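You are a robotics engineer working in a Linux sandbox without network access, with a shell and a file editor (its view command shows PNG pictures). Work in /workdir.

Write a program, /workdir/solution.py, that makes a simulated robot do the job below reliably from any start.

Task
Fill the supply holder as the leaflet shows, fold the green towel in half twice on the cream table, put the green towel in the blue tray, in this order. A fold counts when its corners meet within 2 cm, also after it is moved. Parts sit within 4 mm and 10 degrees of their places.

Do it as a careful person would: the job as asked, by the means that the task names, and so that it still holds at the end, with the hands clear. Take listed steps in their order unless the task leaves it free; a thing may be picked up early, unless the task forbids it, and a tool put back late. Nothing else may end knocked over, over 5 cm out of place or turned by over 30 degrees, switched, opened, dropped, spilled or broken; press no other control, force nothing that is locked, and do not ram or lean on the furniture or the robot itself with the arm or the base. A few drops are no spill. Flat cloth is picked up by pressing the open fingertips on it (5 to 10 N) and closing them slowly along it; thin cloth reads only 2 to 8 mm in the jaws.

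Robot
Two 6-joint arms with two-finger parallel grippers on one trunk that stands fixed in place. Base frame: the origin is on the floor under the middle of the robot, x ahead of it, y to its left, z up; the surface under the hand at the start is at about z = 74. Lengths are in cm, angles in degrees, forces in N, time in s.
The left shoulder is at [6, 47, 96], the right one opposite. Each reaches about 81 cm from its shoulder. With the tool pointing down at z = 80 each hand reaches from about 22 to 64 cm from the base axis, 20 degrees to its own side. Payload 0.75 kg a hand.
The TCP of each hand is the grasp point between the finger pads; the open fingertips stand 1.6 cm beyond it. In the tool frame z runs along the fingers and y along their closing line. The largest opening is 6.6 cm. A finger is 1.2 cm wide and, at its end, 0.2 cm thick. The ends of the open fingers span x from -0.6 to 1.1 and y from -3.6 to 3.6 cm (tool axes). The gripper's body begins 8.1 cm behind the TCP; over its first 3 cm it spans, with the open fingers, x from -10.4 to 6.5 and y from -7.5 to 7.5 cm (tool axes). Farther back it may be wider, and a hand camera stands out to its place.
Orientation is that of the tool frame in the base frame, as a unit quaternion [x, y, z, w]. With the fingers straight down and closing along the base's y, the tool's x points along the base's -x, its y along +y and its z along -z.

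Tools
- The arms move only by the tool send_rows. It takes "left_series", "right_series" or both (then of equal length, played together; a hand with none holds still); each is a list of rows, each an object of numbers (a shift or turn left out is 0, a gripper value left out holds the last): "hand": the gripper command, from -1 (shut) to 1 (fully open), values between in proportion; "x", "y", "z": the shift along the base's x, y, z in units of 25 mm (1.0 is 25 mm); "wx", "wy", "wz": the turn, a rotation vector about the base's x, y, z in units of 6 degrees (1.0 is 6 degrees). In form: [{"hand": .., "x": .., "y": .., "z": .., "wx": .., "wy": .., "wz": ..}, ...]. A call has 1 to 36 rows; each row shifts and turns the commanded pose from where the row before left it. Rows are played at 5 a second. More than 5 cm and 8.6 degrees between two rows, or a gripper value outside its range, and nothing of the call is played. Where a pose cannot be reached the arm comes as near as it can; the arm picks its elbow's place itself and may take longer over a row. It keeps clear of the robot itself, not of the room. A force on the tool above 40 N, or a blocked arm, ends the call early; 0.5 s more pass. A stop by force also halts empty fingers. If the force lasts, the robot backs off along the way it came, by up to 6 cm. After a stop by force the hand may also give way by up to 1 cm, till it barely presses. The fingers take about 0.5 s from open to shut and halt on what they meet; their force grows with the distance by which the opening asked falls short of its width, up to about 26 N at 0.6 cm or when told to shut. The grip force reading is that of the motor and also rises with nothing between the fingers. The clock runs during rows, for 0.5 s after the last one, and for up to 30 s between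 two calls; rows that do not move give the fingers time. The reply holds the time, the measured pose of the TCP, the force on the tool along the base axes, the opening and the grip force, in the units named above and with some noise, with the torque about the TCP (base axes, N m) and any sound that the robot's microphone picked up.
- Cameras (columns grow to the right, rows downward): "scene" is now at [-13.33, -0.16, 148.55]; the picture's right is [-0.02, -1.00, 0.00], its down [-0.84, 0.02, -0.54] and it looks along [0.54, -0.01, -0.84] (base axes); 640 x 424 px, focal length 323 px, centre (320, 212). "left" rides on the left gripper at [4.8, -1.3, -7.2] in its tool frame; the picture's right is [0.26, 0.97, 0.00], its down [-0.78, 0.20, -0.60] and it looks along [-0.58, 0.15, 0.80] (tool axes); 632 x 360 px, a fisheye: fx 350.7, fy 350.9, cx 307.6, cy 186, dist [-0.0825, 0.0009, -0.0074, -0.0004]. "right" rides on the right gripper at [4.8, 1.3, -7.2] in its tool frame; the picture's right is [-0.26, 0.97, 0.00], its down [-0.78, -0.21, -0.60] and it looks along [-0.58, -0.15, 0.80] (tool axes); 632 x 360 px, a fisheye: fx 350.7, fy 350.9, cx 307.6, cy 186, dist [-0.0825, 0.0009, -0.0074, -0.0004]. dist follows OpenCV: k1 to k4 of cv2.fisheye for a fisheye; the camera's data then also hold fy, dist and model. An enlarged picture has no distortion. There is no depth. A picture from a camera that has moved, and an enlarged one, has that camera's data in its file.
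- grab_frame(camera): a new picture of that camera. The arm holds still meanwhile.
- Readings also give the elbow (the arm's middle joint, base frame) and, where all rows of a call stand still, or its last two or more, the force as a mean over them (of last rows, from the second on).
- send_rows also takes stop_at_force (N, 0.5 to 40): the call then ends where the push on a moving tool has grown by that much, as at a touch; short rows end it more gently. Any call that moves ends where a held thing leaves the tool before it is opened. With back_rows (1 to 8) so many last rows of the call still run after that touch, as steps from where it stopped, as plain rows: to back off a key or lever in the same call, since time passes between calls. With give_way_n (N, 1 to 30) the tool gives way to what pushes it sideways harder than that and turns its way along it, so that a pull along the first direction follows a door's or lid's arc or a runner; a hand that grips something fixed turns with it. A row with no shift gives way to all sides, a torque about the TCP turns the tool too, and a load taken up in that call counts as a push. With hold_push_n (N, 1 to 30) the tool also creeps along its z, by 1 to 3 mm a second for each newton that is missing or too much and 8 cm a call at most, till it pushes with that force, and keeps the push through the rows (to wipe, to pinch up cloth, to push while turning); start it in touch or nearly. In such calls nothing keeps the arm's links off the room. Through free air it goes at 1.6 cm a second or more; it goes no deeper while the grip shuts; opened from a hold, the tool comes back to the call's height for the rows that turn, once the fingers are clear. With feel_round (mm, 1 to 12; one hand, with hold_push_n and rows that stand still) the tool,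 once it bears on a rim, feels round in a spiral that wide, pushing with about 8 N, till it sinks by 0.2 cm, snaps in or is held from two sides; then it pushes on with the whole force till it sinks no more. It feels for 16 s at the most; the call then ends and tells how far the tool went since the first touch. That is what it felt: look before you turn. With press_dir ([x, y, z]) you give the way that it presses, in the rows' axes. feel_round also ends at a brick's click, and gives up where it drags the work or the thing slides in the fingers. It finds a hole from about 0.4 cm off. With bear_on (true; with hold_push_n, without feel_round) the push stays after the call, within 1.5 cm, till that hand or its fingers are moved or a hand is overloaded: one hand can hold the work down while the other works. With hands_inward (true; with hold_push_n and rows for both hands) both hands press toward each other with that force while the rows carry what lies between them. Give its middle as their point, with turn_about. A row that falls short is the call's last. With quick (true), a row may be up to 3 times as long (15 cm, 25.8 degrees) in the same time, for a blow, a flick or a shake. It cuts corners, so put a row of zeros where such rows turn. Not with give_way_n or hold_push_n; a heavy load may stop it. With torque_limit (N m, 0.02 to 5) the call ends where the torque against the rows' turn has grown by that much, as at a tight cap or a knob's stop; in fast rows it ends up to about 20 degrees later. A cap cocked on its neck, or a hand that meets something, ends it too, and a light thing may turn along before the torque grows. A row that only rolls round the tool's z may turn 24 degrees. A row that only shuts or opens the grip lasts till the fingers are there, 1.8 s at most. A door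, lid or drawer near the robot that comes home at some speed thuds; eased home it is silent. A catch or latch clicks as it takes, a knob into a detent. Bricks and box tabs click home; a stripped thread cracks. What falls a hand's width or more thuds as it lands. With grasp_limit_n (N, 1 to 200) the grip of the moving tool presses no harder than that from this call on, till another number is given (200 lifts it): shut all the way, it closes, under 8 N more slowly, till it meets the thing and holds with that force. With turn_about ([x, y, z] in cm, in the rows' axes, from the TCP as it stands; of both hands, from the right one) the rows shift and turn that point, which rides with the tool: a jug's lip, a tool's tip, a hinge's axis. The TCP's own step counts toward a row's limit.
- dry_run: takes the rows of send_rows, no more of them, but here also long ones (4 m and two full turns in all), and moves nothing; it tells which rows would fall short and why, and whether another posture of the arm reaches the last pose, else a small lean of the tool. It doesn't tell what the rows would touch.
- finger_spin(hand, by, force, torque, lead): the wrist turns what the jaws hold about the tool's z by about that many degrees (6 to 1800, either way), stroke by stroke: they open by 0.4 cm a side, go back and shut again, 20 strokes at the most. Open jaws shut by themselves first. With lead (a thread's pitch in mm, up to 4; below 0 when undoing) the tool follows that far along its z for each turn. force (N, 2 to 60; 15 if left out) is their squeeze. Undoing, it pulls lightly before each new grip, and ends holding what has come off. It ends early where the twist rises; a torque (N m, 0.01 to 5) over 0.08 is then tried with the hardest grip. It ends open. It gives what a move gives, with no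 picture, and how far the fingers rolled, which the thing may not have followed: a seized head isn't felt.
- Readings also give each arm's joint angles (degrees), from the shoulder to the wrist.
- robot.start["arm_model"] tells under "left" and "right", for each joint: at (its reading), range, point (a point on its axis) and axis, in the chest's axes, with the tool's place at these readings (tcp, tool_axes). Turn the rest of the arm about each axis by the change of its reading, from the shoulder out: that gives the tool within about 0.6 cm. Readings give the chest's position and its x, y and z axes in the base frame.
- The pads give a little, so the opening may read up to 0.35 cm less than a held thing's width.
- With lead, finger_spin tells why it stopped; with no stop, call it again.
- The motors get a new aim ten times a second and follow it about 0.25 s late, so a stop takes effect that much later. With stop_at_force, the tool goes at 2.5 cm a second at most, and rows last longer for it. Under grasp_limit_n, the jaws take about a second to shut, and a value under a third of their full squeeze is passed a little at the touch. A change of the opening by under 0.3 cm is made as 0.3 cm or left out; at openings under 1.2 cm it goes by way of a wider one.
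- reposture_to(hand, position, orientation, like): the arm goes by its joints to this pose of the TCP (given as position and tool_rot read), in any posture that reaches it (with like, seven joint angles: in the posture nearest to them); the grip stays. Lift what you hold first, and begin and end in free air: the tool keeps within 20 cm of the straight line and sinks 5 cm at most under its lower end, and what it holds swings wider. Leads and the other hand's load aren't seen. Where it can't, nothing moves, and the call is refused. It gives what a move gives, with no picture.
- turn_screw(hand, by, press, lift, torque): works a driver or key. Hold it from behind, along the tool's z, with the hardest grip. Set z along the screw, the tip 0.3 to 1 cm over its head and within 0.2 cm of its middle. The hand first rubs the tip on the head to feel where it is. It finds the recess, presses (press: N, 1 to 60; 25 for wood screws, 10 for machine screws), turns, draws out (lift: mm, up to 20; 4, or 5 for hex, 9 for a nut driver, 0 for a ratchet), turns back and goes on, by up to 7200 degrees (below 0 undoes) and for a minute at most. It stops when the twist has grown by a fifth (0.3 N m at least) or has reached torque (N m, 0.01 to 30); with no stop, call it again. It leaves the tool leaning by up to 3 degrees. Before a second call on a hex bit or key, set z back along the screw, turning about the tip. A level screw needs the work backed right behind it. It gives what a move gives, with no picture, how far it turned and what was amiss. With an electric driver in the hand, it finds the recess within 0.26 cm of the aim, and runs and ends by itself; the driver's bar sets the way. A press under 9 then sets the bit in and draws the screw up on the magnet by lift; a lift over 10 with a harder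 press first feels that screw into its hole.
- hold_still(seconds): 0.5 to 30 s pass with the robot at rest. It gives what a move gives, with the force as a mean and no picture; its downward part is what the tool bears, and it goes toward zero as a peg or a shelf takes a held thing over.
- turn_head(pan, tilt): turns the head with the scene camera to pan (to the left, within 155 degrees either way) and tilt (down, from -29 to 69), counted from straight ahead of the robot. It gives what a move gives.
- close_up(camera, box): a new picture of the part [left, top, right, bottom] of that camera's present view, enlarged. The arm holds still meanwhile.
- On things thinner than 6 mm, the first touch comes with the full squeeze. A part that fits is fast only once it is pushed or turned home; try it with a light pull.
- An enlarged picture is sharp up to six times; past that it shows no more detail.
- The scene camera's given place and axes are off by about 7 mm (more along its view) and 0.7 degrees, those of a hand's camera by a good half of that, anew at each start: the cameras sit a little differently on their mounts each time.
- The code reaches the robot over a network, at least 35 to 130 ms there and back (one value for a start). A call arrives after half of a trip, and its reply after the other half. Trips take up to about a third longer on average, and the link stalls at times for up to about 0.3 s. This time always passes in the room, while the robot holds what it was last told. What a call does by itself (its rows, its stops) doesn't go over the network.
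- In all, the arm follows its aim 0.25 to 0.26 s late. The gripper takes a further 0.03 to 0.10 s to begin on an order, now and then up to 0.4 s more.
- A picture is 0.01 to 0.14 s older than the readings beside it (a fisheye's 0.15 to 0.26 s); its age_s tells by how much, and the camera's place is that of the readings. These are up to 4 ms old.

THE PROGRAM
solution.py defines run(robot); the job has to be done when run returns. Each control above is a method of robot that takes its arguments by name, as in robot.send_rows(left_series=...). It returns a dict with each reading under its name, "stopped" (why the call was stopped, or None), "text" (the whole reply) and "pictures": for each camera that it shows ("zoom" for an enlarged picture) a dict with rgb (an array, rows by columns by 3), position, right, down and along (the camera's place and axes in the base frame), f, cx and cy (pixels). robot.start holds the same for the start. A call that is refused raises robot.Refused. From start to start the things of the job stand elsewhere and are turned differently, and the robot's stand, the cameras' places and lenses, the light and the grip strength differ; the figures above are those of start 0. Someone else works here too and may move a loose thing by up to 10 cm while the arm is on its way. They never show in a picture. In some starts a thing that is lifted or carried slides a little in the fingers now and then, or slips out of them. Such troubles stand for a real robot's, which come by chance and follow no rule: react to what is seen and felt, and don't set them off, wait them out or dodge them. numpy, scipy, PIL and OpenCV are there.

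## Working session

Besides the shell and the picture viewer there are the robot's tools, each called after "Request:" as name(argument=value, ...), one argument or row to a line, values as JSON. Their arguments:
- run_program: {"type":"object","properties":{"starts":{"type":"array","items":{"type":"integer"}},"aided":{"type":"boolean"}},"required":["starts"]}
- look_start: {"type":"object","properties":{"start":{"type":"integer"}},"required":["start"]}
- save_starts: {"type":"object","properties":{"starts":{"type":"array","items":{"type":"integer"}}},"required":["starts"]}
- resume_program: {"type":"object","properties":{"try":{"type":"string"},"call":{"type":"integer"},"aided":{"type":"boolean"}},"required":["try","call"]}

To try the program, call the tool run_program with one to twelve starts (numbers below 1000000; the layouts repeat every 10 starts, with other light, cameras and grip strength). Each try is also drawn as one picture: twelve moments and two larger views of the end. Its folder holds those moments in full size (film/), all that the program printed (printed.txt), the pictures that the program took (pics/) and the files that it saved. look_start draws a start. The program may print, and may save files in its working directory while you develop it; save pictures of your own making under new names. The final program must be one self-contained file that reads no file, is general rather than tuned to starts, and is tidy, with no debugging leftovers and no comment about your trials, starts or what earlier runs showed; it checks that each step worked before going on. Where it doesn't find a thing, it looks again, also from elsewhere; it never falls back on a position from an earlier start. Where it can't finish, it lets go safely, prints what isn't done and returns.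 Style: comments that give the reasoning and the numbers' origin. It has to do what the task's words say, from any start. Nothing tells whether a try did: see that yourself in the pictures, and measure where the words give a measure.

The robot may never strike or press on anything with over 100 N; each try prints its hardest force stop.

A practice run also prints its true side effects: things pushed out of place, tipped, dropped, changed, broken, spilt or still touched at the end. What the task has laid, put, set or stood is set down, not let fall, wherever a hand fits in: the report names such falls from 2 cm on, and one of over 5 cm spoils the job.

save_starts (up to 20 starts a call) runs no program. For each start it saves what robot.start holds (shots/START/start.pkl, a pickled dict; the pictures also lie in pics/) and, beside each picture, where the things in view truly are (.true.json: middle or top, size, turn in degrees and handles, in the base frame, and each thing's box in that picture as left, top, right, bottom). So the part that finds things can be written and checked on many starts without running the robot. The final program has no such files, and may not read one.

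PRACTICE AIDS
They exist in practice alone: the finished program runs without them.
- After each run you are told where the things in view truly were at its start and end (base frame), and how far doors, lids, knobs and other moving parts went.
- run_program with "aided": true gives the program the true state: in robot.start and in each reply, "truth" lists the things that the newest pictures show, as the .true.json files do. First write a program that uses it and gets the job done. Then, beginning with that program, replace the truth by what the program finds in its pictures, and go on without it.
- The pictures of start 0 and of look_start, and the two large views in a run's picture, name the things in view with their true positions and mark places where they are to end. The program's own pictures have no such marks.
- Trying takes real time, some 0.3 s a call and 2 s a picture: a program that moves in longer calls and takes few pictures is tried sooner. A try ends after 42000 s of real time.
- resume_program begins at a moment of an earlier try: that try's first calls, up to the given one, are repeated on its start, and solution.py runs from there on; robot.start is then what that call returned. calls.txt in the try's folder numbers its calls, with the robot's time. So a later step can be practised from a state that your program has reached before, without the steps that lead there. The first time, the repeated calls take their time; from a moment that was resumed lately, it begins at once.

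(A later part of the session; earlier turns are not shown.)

```bash
cd /workdir; cat dev/exp44.py; echo ------; cat dev/exp43.py; echo ------; cat dev/devlib.py; cat build.sh; cat dev/cs.sh
```

```text
def brush(self,c0,ahead,left):
    arm=self.rig.right
    def pose(y,z): return arm.reachable(c0+3.5*ahead+y*left,z,tool(heading(ahead)+90))
    arm.go(pose(-9,11),speed=17,opening=4); record(arm,'lifted')
    arm.go(pose(-11,4),pose(-10,1.5),speed=10)
    arm.go(pose(-5,1.2),pose(-1.2,1.1),speed=7); log('   brush',tipof(arm)-c0); record(arm,'brushed')
    self.press([arm],[{}]*6,hold_push_n=8,bear_on=True); log('   pat',tipof(arm)-c0,arm.reading('force'))
    tcp,axes=arm.pose(); arm.go((tcp+7*UP,axes),speed=12); record(arm,'patted')
def second_fold(self):
    arm, strip = self.rig.right, self.find(TOWEL_SIZE / [2, 1], "folded once")
    ahead, left = strip.axes.T[:2]; d=P['d2']
    near=strip.edge(strip.corners[1]+5*ahead+4*left,-ahead)
    end = strip.edge(near + d * ahead, -left)
    x = end[0]
    back = next((b for b in range(0, 30, 5) if arm.reaches(*tips((x-1.5, -2), 1, tool(0, b)))), 30)
    arm.go(([32, -38, 98], DOWN), speed=17)
    self.sweep(strip, end, left, tool(heading(ahead), back), P['pin2'], 2, P['wind2'])
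    turn=0
    def over(xy, z, lean=0):
        poses = [tips(xy, z, rot([0,0,turn]) @ rot([-less, 0, 0]) @ tool(0, back)) for less in range(lean, lean - 20, -2)]
        return next((pose for pose in poses if arm.reaches(*pose)), poses[-1])
    self.carry({arm: [over((x, -19), 7, -10), over((x, -25), 13, -20), over((x, -29), 17, -15)]})
    snap(self.rig,'HUNG',np.array([x,-15,TABLE+4]),17)
    tail = self.look((x - 13, -8), (x + 12, 8))
    log('dragged',back,cs(self.rig)); log('  seen',tail.corners[:,:2].ravel()); keept(tail)
    c0=tail.corners[0]; n1,n2=[tail.edge(c0+5*AHEAD-k*LEFT,-AHEAD,0.5) for k in(1.5,7)]
    f1=tail.edge(c0+2*AHEAD-2*LEFT,LEFT); f2=tail.edge(c0+12*AHEAD-2*LEFT,LEFT)
    log('  tail turn',round(heading(n1-n2)-90,1),round(heading(f2-f1),1))
    turn=np.clip(heading(n1-n2)-91,-8,8); left=rot([0,0,turn])@LEFT; ahead=np.cross(left,UP)
    end = tail.edge(n1 + (d-0.55) * ahead, left); log('   end',end)
    self.carry({arm: [over(end - 19.3 * left, 17), over(end - 12.3 * left, 11, 10), over(end - 7.2 * left, 5.5, 10)]})
    self.carry({arm: [over(end - P['short'] * left, 1.5, -2)]},speed=8)
    self.press([arm], [{}] * 4, hold_push_n=6, bear_on=True)
    log('   tip',tipof(arm)-end,arm.reading('force'),cs(self.rig))
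    self.press([arm], [{"hand": hand_value(w), **row(np.r_[0, 0, 0, 0.5 * left])} for w in np.linspace(1.4, 6.4, 6)] + [{}],hold_push_n=6, bear_on=True)
    record(arm,'opened'); log('   tip',tipof(arm)-end,arm.reading('force'),self.rig.state['stopped'])
    tcp, axes = arm.pose()
    arm.go((tcp + 9 * UP, axes), speed=12)
    brush(self,c0,ahead,left)
    self.rig.park(); pack=self.find(TOWEL_SIZE/2,'folded twice'); snap(self.rig,'FOLD2',pack.corners[0]+[6,-8,0],12)
Folder.second_fold=second_fold
Folder.transfer=Folder.check_stowed=lambda s: savecal(s.rig,edge=s.near-2)
_run=run
def run(robot):
    global P; cloth_only()
    P=dict(pin2=5.4,wind2=0.3,d2=6.9,short=4.6)
    _run(robot)
------
def pat(self,p,name):
    arm=self.rig.right; R=tool(0)
    a=p-3.5*LEFT+0.5*AHEAD
    arm.go(tips(a,9,R),tips(a,3.5,R),speed=17,opening=0.2); arm.go(tips(a,1.4,R),tips(p,1.2,R),speed=5)
    self.press([arm],[{}]*6,hold_push_n=6,bear_on=True); log('   pat',tipof(arm)-p,arm.reading('force')); record(arm,name+'-down')
    arm.go((arm.pose()[0]+7*UP,R),speed=12); record(arm,name+'-up')
def second_fold(self):
    arm, strip = self.rig.right, self.find(TOWEL_SIZE / [2, 1], "folded once")
    ahead, left = strip.axes.T[:2]; d=P['d2']; lean=30
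    near=strip.edge(strip.corners[1]+5*ahead+4*left,-ahead)
    end = strip.edge(near + d * ahead, -left)
    x = end[0]
    back = next((b for b in range(0, 30, 5) if arm.reaches(*tips((x-1, -3.5), 3, rot([-lean, 0, 0]) @ tool(0, b)))), 30)
    arm.go(([32, -38, 98], DOWN), speed=17)
    self.sweep(strip, end, left, tool(heading(ahead), back), P['pin2'], 2, P['wind2'])
    def over(xy, z, lean=0):
        poses = [tips(xy, z, rot([-less, 0, 0]) @ tool(0, back)) for less in range(lean, lean - 20, -2)]
        return next((pose for pose in poses if arm.reaches(*pose)), poses[-1])
    self.carry({arm: [over((x, -19), 7, -10), over((x, -25), 13, -20), over((x, -29), 17, -15)]})
    tail = self.look((x - 13, -8), (x + 12, 8))
    log('dragged',back,cs(self.rig)); log('  seen',tail.corners[:,:2].ravel()); keept(tail); record(arm,'hung')
    c0=tail.corners[0]; n1,n2=[tail.edge(c0+5*AHEAD-k*LEFT,-AHEAD,0.5) for k in(1.5,7)]
    log('  tail turn',round(heading(n1-n2)-90,1))
    end = tail.edge(n1 + (d-0.2) * AHEAD, LEFT)
    self.carry({arm: [over(end - 19.3 * LEFT, 17), over(end - 12.3 * LEFT, 11, 10), over(end - 7 * LEFT, 5.5, 25)]})
    self.carry({arm: [over(end - 3.3 * LEFT, 2.8, 30)]})
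    record(arm,'over'); log('   tip',tipof(arm)-end)
    arm.grip(6.0, rows=3)
    record(arm,'open')
    tcp, axes = arm.pose()
    arm.go((tcp - 2 * axes[:, 2] + 6 * UP, axes), (tcp + 12 * UP, tool(0, back)), speed=12)
    record(arm,'lifted')
    self.rig.park(); pack=self.find(TOWEL_SIZE/2,'folded twice'); snap(self.rig,'FOLD2',pack.corners[0]+[6,-6,0],9)
    c=corners(self.rig); p=at(c0+c[1]-c[0]+[1.0,-1.0,0],TABLE)
    arm.go(tips(p+[2,-2,0],12,tool(0)),tips(p+[2,-2,0],6,tool(0)),speed=17,opening=FULL); arm.look(); record(arm,'above',c0=c0)
    pat(self,p,'pat')
    self.rig.park(); snap(self.rig,'PATTED',pack.corners[0]+[6,-6,0],9)
Folder.second_fold=second_fold
Folder.transfer=Folder.check_stowed=lambda s: savecal(s.rig,edge=s.near-2)
_run=run
def run(robot):
    global P; cloth_only()
    P=draw(robot,pin2=[5.5],wind2=[0.3],d2=[7.0,8.4,8.4])
    log('VAR',{k:P[k] for k in('d2',)})
    _run(robot)
------

# ---- dev helpers
import pickle as _pickle
LOG=open('log.txt','w')
np.set_printoptions(precision=2,suppress=True,linewidth=200)
import time as _time
_T0=_time.time()
def log(*a): print(f'[{_time.time()-_T0:.0f}]',*a,file=LOG,flush=True)
def truth(rig,name):
    for t in rig.state.get('truth',[]):
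        if t['name']==name: return t
def st(arm):
    p,R=arm.pose()
    return f"{arm.side} t={arm.rig.state['t']} p={p} w={rotvec(R@DOWN.T)} F={arm.reading('force')} width={arm.width} gf={arm.reading('gripper_force')}"
def fold_err(rig):
    t=truth(rig,'green towel');c=np.array(t['own_corners']);return f"L {c[3]-c[0]} R {c[2]-c[1]} open {t['lies_open']} top {t['top_z']}"
def tipof(a):
    p,R=a.pose(); return p+TIP*R[:,2]
_K=[0]
def keep(view,things,others=(),mask=None):
    im=view.rgb.copy()
    if mask is not None: im[mask>0]=im[mask>0]//2+np.uint8([40,0,0])
    for t in things:
        for a in seen_edges(view,t,others,mask)[1]: cv2.circle(im,(int(a[0]*16),int(a[1]*16)),11,(0,255,255),-1,cv2.LINE_AA,4)
    _K[0]+=1; cv2.imwrite(f'k{_K[0]:03d}.jpg',im[:,:,::-1])
def tpart(rig,name):
    t=next((t for t in rig.state.get('truth',[]) if all(w in t['name'] for w in name.split())),None)
    return t and (t['centre'],t['tilt'])
def tfoot(rig,part):
    t=next((t for t in rig.state.get('truth',[]) if all(w in t['name'] for w in part.name.split())),None)
    return t and (np.array(t['centre'])-[0,0,part.height/2+74.8],t['tilt'])

def cs(rig,shot=None):
    if shot is not None: rig.zoom(shot+block([-17,-22,0],[17,22,5]))
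    t=truth(rig,'green towel')
    if not t: return 'no truth'
    c=np.array(t['own_corners']);return f"{(c[0]).round(1).tolist()}+{(c[1:]-c[0]).round(1).tolist()} max {norm(c[:,None]-c[None]).max():.1f} top {t['top_z']}"
def keept(t):
    im=t.plan.draw(t.view,t.view.rgb)[90:-90,90:-90].copy()
    for a in t.plan.index(t.outline[::3])-90: im[int(np.clip(a[1],0,im.shape[0]-1)),int(np.clip(a[0],0,im.shape[1]-1))]=(255,0,0)
    _K[0]+=1; cv2.imwrite(f'k{_K[0]:03d}.jpg',np.rot90(im.transpose(1,0,2),2)[:,:,::-1])

def snap(rig,name,p,r=12):
    v=rig.zoom(p+block([-r,-r,0],[r,r,3])); _K[0]+=1; cv2.imwrite(f'k{_K[0]:03d}.jpg',v.rgb[:,:,::-1]); log('SNAP',name,_K[0],cs(rig),round(rig.right.width,2),tipof(rig.right))
def savecal(rig,**k):
    _pickle.dump(dict(k,arms=[{n:getattr(a,n,None) for n in ('sightings','weights','mount','model')} for a in (rig.left,rig.right)],err=rig.scene_error,frame={n:(v if n!='rgb' else None) for n,v in rig.frame.__dict__.items()}),open('cal.pkl','wb'))
def loadcal(robot):
    import base64
    c=_pickle.loads(base64.b64decode(CAL)); st0=dict(robot.start); st0['arm_model']={s:d['model'] for s,d in zip(('left','right'),c['arms'])}
    class R: start=st0
    rig=Rig(R); rig.robot=robot
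    for a,d in zip((rig.left,rig.right),c['arms']): a.__dict__.update(d)
    rig.scene_error=c['err']; rig.frame=View.__new__(View); rig.frame.__dict__.update(c['frame'])
    return rig,c
def corners(rig):
    t=truth(rig,'green towel'); return np.array(t['own_corners']) if t else np.zeros((4,3))
SKIP_FILL=False
def shot(arm,name):
    v=arm.view(arm.rig.call("grab_frame",camera=arm.side)["pictures"][arm.side]); _K[0]+=1
    im=v.rgb[:,:,::-1].copy(); cv2.putText(im,f'{name} {arm.width:.2f}',(200,20),0,.6,(255,0,255),2); cv2.imwrite(f'k{_K[0]:03d}.jpg',im); log('SHOT',name,_K[0],arm.width,tipof(arm),cs(arm.rig))
def saveview(a,name):
    v=a.view(a.rig.call('grab_frame',camera=a.side)['pictures'][a.side]); _pickle.dump({k:x for k,x in v.__dict__.items() if k!='maps'},open(f'{name}_{a.side}.pkl','wb'))
def draw(robot,**k):
    rng=np.random.default_rng(int(abs(robot.start['left_position'][0]*1e4+robot.start['pictures']['scene']['rgb'].sum())))
    return {n:v[rng.integers(len(v))] for n,v in k.items()}
def pat(rig,spots,z=1.0):
    arm=rig.right; pack=look_for(rig,find_towel,'towel'); c=pack.corners
    for a,b in spots:
        p=c[1]+a*AHEAD+b*unit(c[0]-c[1]); R=tool(90)
        arm.go(tips(p,9,R),tips(p,4,R),speed=17,opening=0.3); arm.go(tips(p,z,R),speed=5); log('  pat',tipof(arm),arm.reading('force')); arm.go(tips(p,7,R),speed=12)
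    rig.park(); snap(rig,'PATTED',pack.middle)
def after(*a): pass
def cloth_only():
    global SKIP_FILL; SKIP_FILL=True
    def cal(s):
        first_sighting(s.arm,look_for(s.rig,find_towel,'towel')); s.rig.park()
    Filler.calibrate=cal
def rel(rig):
    t=truth(rig,'blue tray'); c=corners(rig)
    return (c[0]-t['centre'])[:2] if t else None

REC=[]
def record(arm,name,**k):
    v=arm.view(arm.rig.call("grab_frame",camera=arm.side)["pictures"][arm.side])
    REC.append(dict(k,name=name,P=dict(P),width=arm.width,corners=corners(arm.rig),view={n:x for n,x in v.__dict__.items() if n!='maps'}))
    _pickle.dump(REC,open('rec.pkl','wb')); log('REC',name,len(REC)-1,arm.width,cs(arm.rig))
def before(self): pass
#!/bin/bash
# build.sh final | [CAL=file.pkl] build.sh [extra dev files...]: concatenates the sources into solution.py
cd /workdir
if [ "$1" = final ]; then cat src/*.py | python3 -c "
import sys
ded=None
for l in sys.stdin:
    ind=len(l)-len(l.lstrip())
    if l.rstrip().endswith('#DEV'):
        if l.split('#DEV')[0].rstrip().endswith(':'): ded=ind
        continue
    if ded is not None and l.strip() and ind>ded: l=l[4:]
    else: ded=None
    sys.stdout.write(l)" > solution.py
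else cat src/*.py dev/devlib.py "$@" > solution.py; fi
if [ -n "$CAL" ]; then echo "CAL='$(base64 -w0 $CAL)'" >> solution.py; fi
python3 -c "import ast;ast.parse(open('solution.py').read())"
#!/bin/bash
# compact cloth summary: cs.sh NNN [pattern]
for d in runs/$1_*; do echo "== ${d#runs/} $(grep VAR $d/log.txt | cut -d' ' -f3- | tr -d "'{}")"; grep -E "${2:-SEEN folded|closing|shut \[|SNAP|SETBACK|TROUBLE}" $d/log.txt | sed 's/array//g; s/SEEN folded twice \[[^]]*\] \[[^]]*\]/S2/; s/SEEN folded once \[[^]]*\] \[[^]]*\]/S1/; s/^\[[0-9]*\] *//; s/, /,/g; s/  */ /g' | uniq | cut -c1-${3:-140}; done
```

```bash
cd /workdir; cat src/20_robot.py src/90_main.py
```

```text
# ---------------------------------------------------------------- arms

def finger_rings(opening):
    """Cross-sections of both fingers from tip to root, in tool axes, four corners each (measured in side views)."""
    sections = [(1.7, -0.5, 0.75, 0.0, 0.25), (0.85, -0.75, 0.95, 0.0, 0.5), (0.0, -1.0, 1.1, 0.0, 0.8),
                (-1.0, -1.35, 1.3, 0.05, 1.2), (-2.0, -1.7, 1.5, 0.1, 1.6), (-3.0, -2.15, 1.8, 0.15, 2.0),
                (-4.0, -2.6, 2.1, 0.2, 2.3), (-5.5, -3.1, 2.8, 0.3, 2.7)]   # z, x from, x to, inner and outer face
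    return np.array([[[[x, side * (opening / 2 + y), z] for x in (x0, x1) for y in (inner, outer)]
                      for z, x0, x1, inner, outer in sections] for side in (-1, 1)])


def hand_points(opening):
    """Points on the outside of the hand, in tool axes: fingers, their rail, and the cameras on both sides."""
    rings = finger_rings(opening)
    boxes = [([-2, -7.6, -9.8], [2, 7.6, -7.3]), ([2, -2.3, -9.4], [6.4, 2.3, -7.0]), ([-12, -2.3, -13.8], [-7, 2.3, -9.4])]
    solid = [np.stack(np.meshgrid(*(np.linspace(a, b, int((b - a) / 1.5) + 2) for a, b in zip(*box))), -1) for box in boxes]
    return np.vstack([p.reshape(-1, 3) for p in [rings, (rings[:, :, 1] + rings[:, :, 3]) / 2] + solid])


def tool(yaw=0.0, lean=0.0):
    """Tool axes: fingers down, the hand leaning back towards the robot by lean, all turned about the vertical by yaw."""
    return rot([0, 0, yaw]) @ rot([0, -lean, 0]) @ DOWN


def tips(xy, height, axes):
    """The pose that has the middle of the fingertips this high over the table."""
    return at(xy, TABLE + height) - TIP * axes[:, 2], axes


class Arm:
    """One arm: its kinematics and what has been learned of the error of its readings.

    'True' poses are in the frame of the scene camera, in which everything is located.
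    """

    JOINTS = [0, 1, 3, 4, 5, 6]    # the third of the seven listed joints is locked
    REACH = 59.3                   # shoulder to wrist: 60.6 when stretched, less a margin
    WRIST = 20.0                   # wrist to TCP (arm model)
    # Degrees that each joint's command has to go back before friction lets the joint follow. Measured by
    # reversing them, and taken a little low so as not to overshoot; the shoulder's holds at 50 cm of reach.
    PLAY = np.array([0.35, 1.3, 0.9, 0.2, 0.1, 0.0])

    def __init__(self, rig, side):
        self.rig, self.side = rig, side
        self.sign = 1 if side == "left" else -1
        self.model = rig.state["arm_model"][side]
        self.chest = np.array(rig.state["chest position"], float)
        self.shoulder = self.chest + self.model["point"][1]
        self.sightings = []        # (read TCP, Jacobian, error as turn and shift)
        self.mount = None          # true less given place of the hand camera, tool axes
        self.lead = np.zeros(6)    # where each joint's command stands in its play, from -1 to 1

    def reading(self, name):
        return self.rig.state[f"{self.side}_{name}"]

    @property
    def width(self):
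        return self.reading("grip_width")

    def read_pose(self):
        return np.array(self.reading("position"), float), Rotation.from_quat(self.reading("tool_rot")).as_matrix()

    def _kinematics(self, angles):
        """TCP, tool axes, and the Jacobian (turn, shift) per degree of each joint."""
        m, turn, shift, axes, points = self.model, np.eye(3), self.chest, [], []
        for j in self.JOINTS:
            axis, point = np.array(m["axis"][j]), np.array(m["point"][j])
            axes.append(turn @ axis)
            points.append(turn @ point + shift)
            step = rot(axis * (angles[j] - m["at"][j]))
            shift, turn = shift + turn @ (point - step @ point), turn @ step
        tcp, axes = turn @ m["tcp"] + shift, np.array(axes)
        jacobian = np.hstack([axes, np.radians(np.cross(axes, tcp - np.array(points)))]).T
        return tcp, turn @ np.array(m["tool_axes"]).T, jacobian

    def _jacobian_at(self, pos, axes):
        angles = np.array(self.reading("joint angles"), float)
        for _ in range(25):
            tcp, tool, jacobian = self._kinematics(angles)
            miss = np.r_[rotvec(axes @ tool.T), pos - tcp]
            if norm(miss) < 0.3:
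                break
            step = np.linalg.solve(jacobian.T @ jacobian + 1e-3 * np.eye(6), jacobian.T @ miss)
            angles[self.JOINTS] += step / max(1, np.abs(step).max() / 20)
        return jacobian

    @staticmethod
    def _covariance(a, b):
        """Prior of the error at two poses: offsets of the joints (the wrist's are the large ones),
        the scene camera's own error, and a part that changes over a hand's length or two."""
        joints = np.diag(np.square([1.0, 1.0, 1.0, 4.0, 2.0, 3.0]))
        common = np.diag(np.square([0.5] * 3 + [1.0] * 3))
        local = np.diag(np.square([0.5] * 3 + [0.35] * 3)) * np.exp(-0.5 * (norm(a[0] - b[0]) / 15) ** 2)
        return a[1] @ joints @ b[1].T + common + local

    def learn(self, pos, axes):
        """Note that the tool is truly at this pose now."""
        read_pos, read_axes = self.read_pose()
        error = np.r_[rotvec(axes @ read_axes.T), pos - read_pos]
        self.sightings = [s for s in self.sightings if norm(s[0] - read_pos) > 2.5]
        self.sightings.append((read_pos, self._jacobian_at(read_pos, read_axes), error))
        play = np.diag(np.square([0.35] * 3 + [0.15] * 3) .tolist() * len(self.sightings))
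        gram = np.block([[self._covariance(a, b) for b in self.sightings] for a in self.sightings])
        self.weights = np.linalg.solve(gram + play, np.concatenate([s[2] for s in self.sightings]))

    def error(self, pos, axes):
        """Expected error (turn, shift) of the readings at a pose: a Gaussian process over the sightings."""
        if not self.sightings:
            return np.zeros(6)
        here = (pos, self._jacobian_at(pos, axes))
        return np.hstack([self._covariance(here, s) for s in self.sightings]) @ self.weights

    def pose(self):
        """Best estimate of the true pose."""
        pos, axes = self.read_pose()
        error = self.error(pos, axes)
        return pos + error[3:], rot(error[:3]) @ axes

    def to_reading(self, pos, axes):
        """What the arm will read when it is truly at this pose."""
        error = np.zeros(6)
        for _ in range(2):
            error = self.error(pos - error[3:], rot(-error[:3]) @ axes)
        return pos - error[3:], rot(-error[:3]) @ axes

    def reaches(self, pos, axes):
        pos, axes = self.to_reading(np.asarray(pos, float), axes)
        return norm(pos - self.WRIST * axes[:, 2] - self.shoulder) < self.REACH

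    def reachable(self, xy, height, axes):
        """The fingertips' pose, with the hand leaning back towards the robot as far as the reach asks."""
        for lean in range(0, 31, 2):
            pose = tips(xy, height, rot([0, -lean, 0]) @ axes)
            if self.reaches(*pose):
                break
        return pose

    def look(self):
        """A hand picture, its camera placed by the best estimate; view.tcp and view.tool are the pose with it."""
        self.rig.call("hold_still", seconds=0.5)  # the picture is up to 0.26 s old: let the arm settle
        return self.view(self.rig.call("grab_frame", camera=self.side)["pictures"][self.side])

    def view(self, picture):
        view, (read_pos, read_axes) = View(picture), self.read_pose()
        if self.mount is not None:
            view.pos = view.pos + read_axes @ self.mount
        view = view.moved(self.error(read_pos, read_axes), read_pos)
        view.tcp, view.tool = self.pose()
        return view

    def correct(self, change):
        """Learn from a picture whose camera had to be moved by change (about the TCP) to fit."""
        pos, axes = self.pose()
        self.learn(pos + change[3:], rot(change[:3]) @ axes)

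    def go(self, *poses, **options):
        return self.rig.move({self: poses}, **options)

    def can_go(self, *poses):
        """Whether the robot itself expects to get through these poses."""
        reply = self.rig.robot.dry_run(**{f"{self.side}_series": [row(leg) for leg in self.legs(poses)]})
        return not reply.get(f"{self.side} hand would fall short")

    def legs(self, poses):
        """The (turn, shift) from each of these true poses to the next, beginning where the tool is."""
        read = [self.read_pose()] + [self.to_reading(np.asarray(p, float), r) for p, r in poses]
        return [np.r_[rotvec(b[1] @ a[1].T), b[0] - a[0]] for a, b in zip(read, read[1:])]

    def rows(self, steps):
        """Rows for these steps (turn, shift), with the play added for each joint that reverses."""
        angles, rows = np.array(self.reading("joint angles"), float), []
        for step in steps:
            tcp, _, jacobian = self._kinematics(angles)
            turns = np.linalg.solve(jacobian.T @ jacobian + 1e-5 * np.eye(6), jacobian.T @ step).clip(-20, 20)
            angles[self.JOINTS] += turns
            cross = np.clip(self.lead + np.clip(turns / 0.08, -1, 1), -1, 1) - self.lead
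            self.lead += cross
            play = self.PLAY * [1, norm((tcp - self.shoulder)[:2]) / 50, 1, 1, 1, 1]
            rows.append(row(step + jacobian @ (cross * play / 2)))
        return rows

    def nudge(self, point, shift, down=0.0):
        """Shift a point of the tool (tool axes) sideways by a few millimetres while the tool sinks by down.

        The shift is left to the wrist, whose play is the smallest: half a centimetre tilts the tool by under
        two degrees, and shoulder and elbow need not reverse. A small roll to and fro keeps the wrist from sticking.
        """
        axes = self.pose()[1]
        wrist = self._kinematics(np.array(self.reading("joint angles"), float))[2][:, 3:5]
        moves = wrist[3:] + np.radians(np.cross(wrist[:3].T, axes @ point)).T
        step = wrist @ np.linalg.lstsq(moves[:2], shift[:2], rcond=0.1)[0].clip(-3, 3) - np.r_[0, 0, 0, UP * down]
        roll = np.r_[2 * self.read_pose()[1][:, 2], 0, 0, 0]
        return self.send(self.rows([step / 2 + roll, step / 2 - roll]))["stopped"]

    def send(self, rows, **options):
        return self.rig.call("send_rows", **{f"{self.side}_series": rows}, **options)

    def grip(self, width, rows=3, **options):
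        return self.send([{"hand": hand_value(width)}] + [{}] * (rows - 1), **options)


def hand_value(width):
    """Gripper command for an opening in cm."""
    return float(np.clip(2 * width / FULL - 1, -1, 1))


def row(step):
    """A row of send_rows from a turn in degrees and a shift in cm."""
    return dict(zip(("wx", "wy", "wz", "x", "y", "z"), (np.asarray(step, float) / np.repeat([6, 2.5], 3)).tolist()))


SCENE_PIVOT = np.array([50.0, 0.0, TABLE])


class Rig:
    """The robot with its latest readings."""

    def __init__(self, robot):
        self.robot, self.state = robot, dict(robot.start)
        self.left, self.right = Arm(self, "left"), Arm(self, "right")
        self.frame = None                 # the scene camera's whole view, for aiming its enlargements
        self.scene_error = np.zeros(6)    # its true less its given place: turn about SCENE_PIVOT, shift

    def call(self, name, **arguments):
        reply = getattr(self.robot, name)(**arguments)
        self.state.update(reply)
        return reply

    def move(self, paths, speed=15.0, opening=None, **options):
        """Lead one or both tools through lists of true poses, at speed cm/s. Returns why it stopped, or None."""
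        steps = {arm: [] for arm in paths}
        for legs in zip(*(arm.legs(poses) for arm, poses in paths.items())):
            # Five rows a second; 3.4 cm and 6 degrees a row leave room for the play under the rows' limit.
            count = int(np.ceil(max(max(norm(leg[3:]) * 5 / min(speed, 17), norm(leg[:3]) / 6, 2) for leg in legs)))
            for arm, leg in zip(paths, legs):
                steps[arm] += [leg / count] * count
        series = {arm: arm.rows(steps[arm]) for arm in paths}
        for rows in series.values():
            if opening is not None:
                rows[0]["hand"] = hand_value(opening)
        total = len(next(iter(series.values())))
        for first in range(0, total, 36):
            part = {f"{arm.side}_series": rows[first:first + 36] for arm, rows in series.items()}
            stopped = self.call("send_rows", **part, **options)["stopped"]
            if stopped:
                return stopped
        return None

    def park(self):
        """Both hands up and to the sides, where they hide nothing from the scene camera."""
        self.move({arm: [([25, arm.sign * 50, 108], DOWN)] for arm in (self.left, self.right)}, speed=20)

    def withdraw(self):
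        """Let go of anything in the fingers, go straight up out of the way of things, and park."""
        arms = (self.left, self.right)
        for arm in arms:
            arm.grip(FULL)
        self.move({arm: [(at(pos, max(pos[2], TABLE + 14)), axes)] for arm in arms for pos, axes in [arm.pose()]}, 12)
        self.park()

    def aim_head(self, pan, tilt):
        self.call("turn_head", pan=pan, tilt=tilt)
        self.call("hold_still", seconds=0.5)
        self.frame = View(self.call("grab_frame", camera="scene")["pictures"]["scene"])

    def zoom(self, points, margin=4):
        """An enlarged scene picture that shows these points."""
        frame = self.frame.moved(self.scene_error, SCENE_PIVOT)
        uv = frame.project(np.asarray(points, float).reshape(-1, 3))
        low = np.clip(uv.min(0) - margin, 0, frame.size - 20)
        high = np.clip(uv.max(0) + margin, low + 19, frame.size - 1)
        reply = self.call("close_up", camera="scene", box=[int(v) for v in np.r_[low, high]])
        return View(reply["pictures"]["zoom"]).moved(self.scene_error, SCENE_PIVOT)


def persist(rig, step, *arguments, tries=3):
    """Do a step, starting it afresh with empty, parked hands after each setback."""
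    for _ in range(tries):
        try:
            return step(*arguments)
        except Setback as setback:
            reason = str(setback)
            print(f"Setback: {reason}.")
            log('SETBACK',reason) #DEV
            rig.withdraw()
    raise Trouble(reason)

# ---------------------------------------------------------------- the job

def survey(rig):
    """Clear the view, correct the scene camera, and find what stays put: holder, leaflet and table edge."""
    rig.park()
    rig.aim_head(*HEAD_VIEWS[0])
    overview = rig.zoom(OVERVIEW)
    holder, tray = look_for(rig, find_holder, "the holder", overview), look_for(rig, find_tray, "the tray", overview)
    holder = level_scene(rig, holder, tray, overview.pos)[0]
    overview = overview.moved(rig.scene_error, SCENE_PIVOT)
    seats, leaflet = look_for(rig, find_leaflet, "the leaflet", overview)
    table_edge = look_for(rig, find_table_edge, "the table's edge", overview)
    return Filler(rig, holder, leaflet, seats), Folder(rig, table_edge, tray)


def run(robot):
    rig = Rig(robot)
    to_do = ["fill the holder", "fold the towel once", "fold it again", "put it in the tray"]
    try:
        filler, folder = survey(rig)
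        persist(rig, filler.calibrate)
        if not SKIP_FILL: #DEV
            filler.fill()
        to_do.pop(0)
        for step in (folder.first_fold, folder.second_fold):
            persist(rig, step)
            to_do.pop(0)
        persist(rig, folder.transfer)
        folder.check_stowed()
        print("All done.")
    except (Trouble, robot.Refused) as trouble:
        log('TROUBLE',trouble) #DEV
        rig.withdraw()
        print(f"Stopped: {trouble}. Not done: {'; '.join(to_do)}.")
```

```bash
cd /workdir; cat src/40_survey.py src/30_calib.py
```

```text
# ---------------------------------------------------------------- finding the things

WORK_AREA = ([15, -65], [100, 65])                # the table top as far as the arms reach, and some more
OVERVIEW = [[22, 56, TABLE], [22, -50, TABLE], [90, 60, TABLE + 14], [90, -50, TABLE]]
HEAD_VIEWS = [(5, 50), (20, 46), (-10, 54)]       # pan and tilt; the first shows all of WORK_AREA
TOWEL_SIZE = np.array([28.0, 40.0])               # flat, along x and y (measured in the scene camera's pictures)


class Leaflet(Solid):
    """The leaflet as an obstacle: a sheet on its foot line, leaning back by at least 15 degrees."""

    def __init__(self, left, right):
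        back = np.cross(unit(left - right), UP)
        super().__init__((left + right) / 2, np.column_stack([back, unit(left - right), UP]) @ rot([0, 15, 0]))
        self.half = norm(left - right) / 2

    def gap(self, points):
        return box_gap(points, [0, -self.half, -5], [20, self.half, 29])


def block(low, high):
    """The eight corners of a box."""
    return np.array(list(itertools.product(*zip(low, high))), float)


def rectangles(view, colour, z, size):
    """Patches of a colour that might be a level rectangle of this size (long, short), the likeliest first:
    the middle of each, and axes with x along its long side."""
    plan, found = Plan(*WORK_AREA, 0.3, z), []
    for contour in blobs(plan.draw(view, colour_map(view, colour)) > 0.4, close=2, least=0.4 * np.prod(size) / 0.09):
        middle, sides, angle = cv2.minAreaRect(contour)
        misfit = norm(np.log(np.sort(sides)[::-1] * plan.cell / size)) + 1 - cv2.contourArea(contour) / np.prod(sides)
        yaw = angle + (90 if sides[1] > sides[0] else 0)
        found.append((misfit, at(plan.place(middle), TABLE), rot([0, 0, (yaw + 90) % 180 - 90])))
    return [f[1:] for f in sorted(found, key=lambda f: f[0]) if f[0] < 1.0]


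def fit_in_scene(view, thing):
    """The thing moved to where a scene picture shows it, and the share of its edges found there.

    Its known size tells its distance, so its height over the table shows the camera's own error.
    """
    start = rough_shift(view, thing, 1.6)
    change, share = align(view, thing, [0.5, 0.5, 6, 2, 2, 1.5], (12, 8, 6, 4, 3, 2), start=start)
    return thing.moved(change, thing.pos), share


def find_holder(rig, overview):
    size = [Holder.WIDTH, Holder.DEPTH]
    for middle, _ in rectangles(overview, "wood", TABLE + 1, size)[:3]:
        view = rig.zoom(middle + block([-11, -15, 0], [11, 15, 4]))
        for middle, axes in rectangles(view, "wood", TABLE + 1, size)[:1]:
            ways = [axes @ rot([0, 0, turn]) for turn in (90, -90)]
            holder, share = max((fit_in_scene(view, Holder(middle - way[:, 0] * size[1] / 2, way)) for way in ways),
                                key=lambda fit: fit[1])
            if share > 0.5:
                return holder
    return None


def find_tray(rig, overview):
    for middle, _ in rectangles(overview, "blue", TABLE + 2, 2 * Tray.HALF + 1)[:2]:
        view = rig.zoom(middle + block([-19, -16, 0], [19, 16, 4]))
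        for middle, axes in rectangles(view, "blue", TABLE + 2, 2 * Tray.HALF + 1)[:1]:
            tray, share = fit_in_scene(view, Tray(middle, axes))
            if share > 0.4:
                return tray
    return None


def find_table_edge(rig, overview):
    """x of the table's near edge in front of the robot, or of as much of it as the robot's stand lets be seen."""
    plan = Plan([15, -22], [60, 22], 0.25, TABLE)
    top = cv2.morphologyEx((plan.draw(overview, colour_map(overview, "cream")) > 0.5).astype(np.uint8), cv2.MORPH_OPEN, disc(1))
    return plan.low[0] + plan.cell * np.percentile(top.argmax(1)[top.any(1)], 30) if top.any() else None


def read_panel(view, contour):
    """If the patch is the leaflet's drawing of the filled holder from above: which part is at which seat."""
    hull = cv2.convexHull(contour)
    corners = cv2.approxPolyDP(hull, 0.04 * cv2.arcLength(hull, True), True)[:, 0].astype(np.float32)
    if len(corners) != 4 or cv2.contourArea(contour) < 0.85 * cv2.contourArea(hull):
        return None
    corners = corners[[np.argmax(corners @ way) for way in ([-1, 1], [1, 1], [1, -1], [-1, -1])]]
    half, depth = Holder.WIDTH / 2, Holder.DEPTH   # the drawing has the pockets at the bottom, the pegs at the top
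    to_picture = cv2.getPerspectiveTransform(np.float32([[0, half], [0, -half], [depth, -half], [depth, half]]), corners)
    seats = Holder.PEGS + Holder.POCKETS
    match = np.zeros((len(PARTS), len(seats)))
    for (i, part), (j, seat) in itertools.product(enumerate(PARTS), enumerate(seats)):
        on_peg = j < len(Holder.PEGS)
        if on_peg == part.name.endswith("spool") and (on_peg or part.radius < seat[2]):
            circle = ring([*seat[:2], 0], 0.3 if part.top_radius < 1 else 0.72 * part.radius)[:, :2]
            uv = cv2.perspectiveTransform(circle[None].astype(np.float32), to_picture)[0]
            shade = sample(colour_map(view, part.colour), uv)
            if part.colour == "orange":   # the bottle's white shoulder is larger than its cap, and not like wood
                uv = cv2.perspectiveTransform(ring([*seat[:2], 0], 1.15)[None, :, :2].astype(np.float32), to_picture)[0]
                shade = np.minimum(sample(colour_map(view, "white") + colour_map(view, "cream"), uv), 1)
            match[i, j] = shade.mean()
    chosen = linear_sum_assignment(-match)
    if np.sort(match[chosen])[1] < 0.4 or match[chosen].min() == 0:   # five clear ones also settle the sixth
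        return None
    return {PARTS[i].name: seats[j] for i, j in zip(*chosen)}


def find_leaflet(rig, overview):
    """The seat of each part as the leaflet shows it, and the leaflet itself; None if it cannot be read."""
    def drawings(view, least):
        for contour in blobs(colour_map(view, "wood") > 0.3, close=1, least=least):
            shape = filled(cv2.convexHull(contour), view.rgb.shape)
            size = np.sqrt(shape.sum())
            around = cv2.dilate(shape, disc(0.15 * size + 1)) > cv2.dilate(shape, disc(0.05 * size))
            if colour_map(view, "white")[around].mean() > 0.4:
                yield contour

    found = list(drawings(overview, 60))
    if not found:
        return None
    view = rig.zoom(overview.on_plane(np.vstack(found), TABLE), margin=18)
    pixels = view.rgb.reshape(-1, 3)
    view.maps["table"] = np.median(pixels[pixels.min(1) > np.median(pixels.min(1))], axis=0) * CREAM / PAPER
    for contour in drawings(view, 1000):
        seats = read_panel(view, contour)
        if seats:
            sheet = max(blobs(colour_map(view, "white") > 0.5, close=3),
                        key=lambda c: cv2.pointPolygonTest(c, contour.mean(0), True))
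            ground = view.on_plane(sheet, TABLE)
            hull = ground[cv2.convexHull(ground[:, :2].astype(np.float32), returnPoints=False)[:, 0]]
            sides = list(zip(hull, np.roll(hull, -1, axis=0)))   # anticlockwise: the near ones run from left to right
            start, end = max(sides, key=lambda side: side[0][1] - side[1][1])
            way = unit(end - start)
            foot = (ground - start)[np.abs((ground - start) @ np.cross(UP, way)) < 2] @ way
            return seats, Leaflet(start + foot.min() * way, start + foot.max() * way)
    return None


class Towel:
    """The towel as a scene picture shows it from above: its green pattern, its outline, and the outline's
    corners (near left, near right, far right, far left)."""

    def __init__(self, view, rough):
        self.view, self.plan = view, Plan(rough.min(0) - 12, rough.max(0) + 12, 0.1, TABLE + 0.1)
        self.pattern = self.plan.draw(view, greenness(view.rgb))
        checks = filled(blobs(self.pattern > 0.05, close=10)[0], self.plan.shape)
        # Its pale stripes reach up to 0.7 cm beyond the green checks, and are a tenth greener than the table.
        top = blur(self.plan.draw(view, view.rgb), 0.8) + 2
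        tint = np.log(top[..., 1] / top[..., 0])
        bare = self.plan.draw(view, colour_map(view, "cream")) * (1 - cv2.dilate(checks, disc(9)))
        tint -= blur(tint * bare, 20) / (blur(bare, 20) + 1e-6)
        cloth = checks | (tint > 0.06) & (top.min(2) > 30) & cv2.dilate(checks, disc(7))
        self.outline = self.plan.place(blobs(cv2.morphologyEx(cloth, cv2.MORPH_OPEN, disc(1)), close=10)[0])
        self.middle = (self.outline.min(0) + self.outline.max(0)) / 2
        angle = cv2.minAreaRect(self.outline[:, :2].astype(np.float32))[2]
        self.axes = rot([0, 0, (angle + 45) % 90 - 45])
        ways = np.array([[-1, 1, 0], [-1, -1, 0], [1, -1, 0], [1, 1, 0]]) @ self.axes.T
        self.corners = self.outline[np.argmax(self.outline @ ways.T, axis=0)]
        self.size = np.ptp(np.percentile(self.outline @ self.axes, [8, 92], axis=0), axis=0)[:2]

    def edge(self, point, way, half=1.2):
        """Where a path 2 * half wide through point, going that way, leaves the towel."""
        offsets = self.outline - at(point, self.plan.z)
        along = offsets[np.abs(offsets @ np.cross(UP, way)) < half] @ way
        return at(point, TABLE) + way * along.max()


def find_towel(rig, overview):
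    plan = Plan(*WORK_AREA, 0.3, TABLE)
    for contour in blobs(plan.draw(overview, colour_map(overview, "green")) > 0.4, close=4, least=60 / 0.09)[:1]:
        rough = plan.place(contour)
        return Towel(rig.zoom(block(rough.min(0) - [3, 3, 0], rough.max(0) + [3, 3, 2])), rough)
    return None


def look_for(rig, finder, what, overview=None):
    """Run a finder on a picture of the table; failing that, clear the view and try with the head turned."""
    found = finder(rig, overview or rig.zoom(OVERVIEW))
    for head in HEAD_VIEWS if found is None else ():
        rig.park()
        rig.aim_head(*head)
        found = finder(rig, rig.zoom(OVERVIEW))
        if found is not None:
            if head != HEAD_VIEWS[0]:
                rig.aim_head(*HEAD_VIEWS[0])
            break
    if found is None:
        raise Trouble(f"cannot find {what}")
    return found


def level_scene(rig, holder, tray, eye):
    """Correct the scene camera, along its view and about the forward axis, so that both things stand on the table."""
    places = np.array([holder.world([Holder.DEPTH / 2, 0, 0]), tray.pos])
    along = unit(SCENE_PIVOT - eye)
    slopes = np.c_[np.radians(places[:, 1] - SCENE_PIVOT[1]), [along[2]] * 2]
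    roll, shift = np.linalg.solve(slopes.T @ slopes + np.diag([0.1, 0.02]), slopes.T @ (TABLE - places[:, 2]))
    rig.scene_error = np.r_[roll, 0, 0, shift * along]
    return [thing.moved(rig.scene_error, SCENE_PIVOT).levelled() for thing in (holder, tray)]


def locate(view, part, feet, others=(), mask=None, lift=0.0):
    """The part standing at the best of these places, or None. lift is how far its height may be off."""
    part = part.posed(part.pos, np.eye(3))
    foot, score = best_foot(view, part, feet, mask)
    if score < 0.55:
        return None
    part = part.posed(foot, np.eye(3))
    pixels = view.focal[0] / norm(foot - view.pos)   # per cm
    reaches = [max(k * pixels, 2) for k in (0.4, 0.25, 0.15, 0.08, 0.05)]
    change, share = align(view, part, [0, 0, 0, 0.5, 0.5, lift], reaches, others=others, mask=mask)
    return part.moved(change, foot) if share > 0.35 else None


def area(middle, half, z, cell=0.5):
    """A list of places on a level grid round middle."""
    return Plan(middle[:2] - half, middle[:2] + half + cell, cell, z).points.reshape(-1, 3)

# ---------------------------------------------------------------- where the hands truly are

def greenness(rgb):
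    """How far green exceeds both other colours: about 0.16 on the towel's checks, 0 on table and tray."""
    c = blur(rgb, 0.7)
    return np.clip((c[..., 1] - np.maximum(c[..., 0], c[..., 2])) / (c.sum(2) + 30), 0, 1)


def finger_mask(arm, view, margin=9):
    """The pixels of a hand picture that the fingers or the lens's dark corners may hide."""
    mask = np.zeros(view.rgb.shape[:2], np.uint8)
    for rings in finger_rings(arm.width):
        uv = view.project(view.tcp + rings @ view.tool.T)
        for near, far in zip(uv, uv[1:]):
            cv2.fillConvexPoly(mask, cv2.convexHull(np.vstack([near, far]).astype(np.int32)), 1)
    pixels = np.dstack(np.meshgrid(np.arange(view.size[0]), np.arange(view.size[1])))
    return cv2.dilate(mask | (norm(pixels - view.centre) > 312), disc(margin))


def find_mount(arm, views):
    """The hand camera's true less given place, from where the open fingertips show; None if they don't.

    The views have different backgrounds, so only the black fingers are dark in all of them.
    """
    view = views[-1]
    tips = view.tcp + np.array([[0.6, s * (arm.width / 2 + 0.06), TIP] for s in (-1, 1)]) @ view.tool.T
    value, seen = np.max([blur(v.rgb, 1.0).max(2) for v in views], axis=0), []
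    for tip, side in zip(tips, (-1, 1)):
        expected = view.project(tip)
        u, v = view.project(tip + view.tool @ [0.0, side * 0.9, -2.6]).astype(int)  # well inside that finger
        dark = (value < 1.4 * np.percentile(value[v - 15:v + 16, u - 15:u + 16], 40) + 20).astype(np.uint8)
        labels = cv2.connectedComponents(dark & cv2.dilate(cv2.morphologyEx(dark, cv2.MORPH_OPEN, disc(4)), disc(4)))[1]
        finger = np.bincount(labels[v - 15:v + 16, u - 15:u + 16].ravel(), minlength=2)[1:].argmax() + 1
        pixels = np.argwhere(labels == finger)[:, ::-1]
        pixels = pixels[norm(pixels - expected) < 55]
        if len(pixels) < 100:
            return None
        outward = unit(view.project(tip + view.tool @ [0.1, -side * 0.04, 0]) - expected)
        seen.append(pixels[np.argsort(pixels @ outward)[-3:]].mean(0))
    fit = least_squares(lambda d: (view.project(tips - view.tool @ d) - seen).ravel(), np.zeros(3))
    return fit.x if np.abs(fit.fun).max() < 3 and norm(fit.x) < 1.8 else None


def match_towel(view, mask, plan, pattern, span):
    """Move a hand camera till its picture of the flat towel matches pattern (greenness on plan).

    All turns up to span degrees are tried, since the checks repeat. Returns (correlation, change).
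    """
    uv = np.dstack(np.meshgrid(np.arange(6, view.size[0] - 6, 4), np.arange(4, view.size[1] - 4, 4))).reshape(-1, 2)
    uv = uv[(mask[uv[:, 1], uv[:, 0]] == 0) & (view.rays(uv)[:, 2] < -0.55)]
    rays, green, tcp = view.rays(uv), greenness(view.rgb), view.tcp

    def standard(values):
        return (values - values.mean(-1, keepdims=True)) / (values.std(-1, keepdims=True) + 1e-6)

    def hits(change, every):
        turn = rot(change[:3])
        origin, d = tcp + turn @ (view.pos - tcp) + change[3:], rays[::every] @ turn.T
        return plan.index(origin + d * (plan.z - origin[2]) / d[:, 2:])

    def refine(change, reference, seen, every):
        def misfit(x):
            return standard(sample(reference, hits(x, every))) - seen

        def slopes(x):  # wide differences: the look-up resolves 1/32 pixel only
            return np.column_stack([(misfit(x + e) - misfit(x - e)) / (2 * e.max())
                                    for e in np.diag([0.1] * 3 + [0.03] * 3)])
        fit = least_squares(misfit, change, slopes, loss="soft_l1", f_scale=0.5, max_nfev=25, x_scale=[3] * 3 + [1] * 3)
        return 1 - np.mean(fit.fun ** 2) / 2, fit.x

    coarse, seen = blur(pattern, 0.35 / plan.cell), standard(sample(blur(green, 4), uv[::5]))
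    shifts = np.array(list(itertools.product(np.arange(-2, 2.1), repeat=2)))
    candidates = []
    for turn in itertools.product(np.arange(-span, span + 0.1, 2), repeat=3):
        scores = standard(sample(coarse, hits(np.r_[turn, 0, 0, 0], 5) + shifts[:, None] / plan.cell)) @ seen
        candidates.append((scores.max(), np.r_[turn, shifts[scores.argmax()], 0]))
    candidates.sort(key=lambda c: -c[0])
    _, best = max((refine(c, coarse, seen, 5) for _, c in candidates[:8]), key=lambda c: c[0])
    return refine(best, blur(pattern, 0.1 / plan.cell), standard(sample(blur(green, 1), uv)), 1)


def sight_towel(arm, towel):
    """Learn the arm's error here from a hand picture of the flat towel. False if the towel doesn't match."""
    view = arm.look()
    check_unmoved(arm.rig, towel.view, towel.outline, "green", "towel")
    score, change = match_towel(view, finger_mask(arm, view), towel.plan, towel.pattern, 3 if arm.sightings else 9)
    if score > 0.8:
        arm.correct(change)
    log('sight',arm.side,round(score,2),change) #DEV
    return score > 0.8


def first_sighting(arm, towel):
    """Find the hand camera's mount and then the arm's error, over the middle of the flat towel."""
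    views = []
    for ahead, aside in ((-7, 2), (-10, 5), (-10, 12), (-5, 8), (-12, 0)):
        arm.go(arm.reachable(towel.middle + [ahead, arm.sign * aside, 0], 14, DOWN), speed=17, opening=FULL)
        if arm.mount is None:
            views.append(arm.look())
            arm.mount = find_mount(arm, views) if len(views) > 1 else None
            log('mount',arm.side,len(views),arm.mount) #DEV
        if arm.mount is not None and sight_towel(arm, towel):
            return
    if not sight_towel(arm, towel):
        raise Setback(f"the {arm.side} hand's camera does not recognise the towel")


def sight_thing(arm, view, thing, span, others=()):
    """Learn the arm's error here, up to about span cm, from a fixed thing's edges in a hand picture."""
    mask = finger_mask(arm, view)
    start = rough_shift(view, thing, span, others, mask)
    spread = np.array([1.5, 1.5, 1.5, 0.5, 0.5, 0.4]) * span
    change, share = align(view, thing, spread, (12, 8, 5, 3, 2, 2), view.tcp, start, others, mask)
    log(' thing',type(thing).__name__,change,round(share,2),len(seen_edges(view,thing,others,mask)[0])) #DEV
    keep(view,[thing.moved(change,view.tcp)]+list(others[-1:]),others[:-1],mask) #DEV
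    if share > 0.4:
        arm.correct(-change)
    return share > 0.4


def check_unmoved(rig, before, points, colour, name):
    """Someone else may have moved the thing round these points since the scene picture before was taken.
    Its colour then shows where there was none; a hand that is now in the way only hides some of it."""
    plan = Plan(points.min(0) - 2.5, points.max(0) + 2.5, 0.2, TABLE)
    now = rig.zoom(block(plan.points[0, 0], plan.points[-1, -1]))
    was = cv2.dilate(plan.draw(before, colour_map(before, colour)), disc(2)) > 0.1
    new = (plan.draw(now, colour_map(now, colour)) > 0.7) & ~was & before.inside(before.project(plan.points))
    log('  new',name,round(new.sum()*plan.cell**2,1)) #DEV
    if new.sum() * plan.cell ** 2 > 8:
        raise Setback(f"the {name} has been moved")
```

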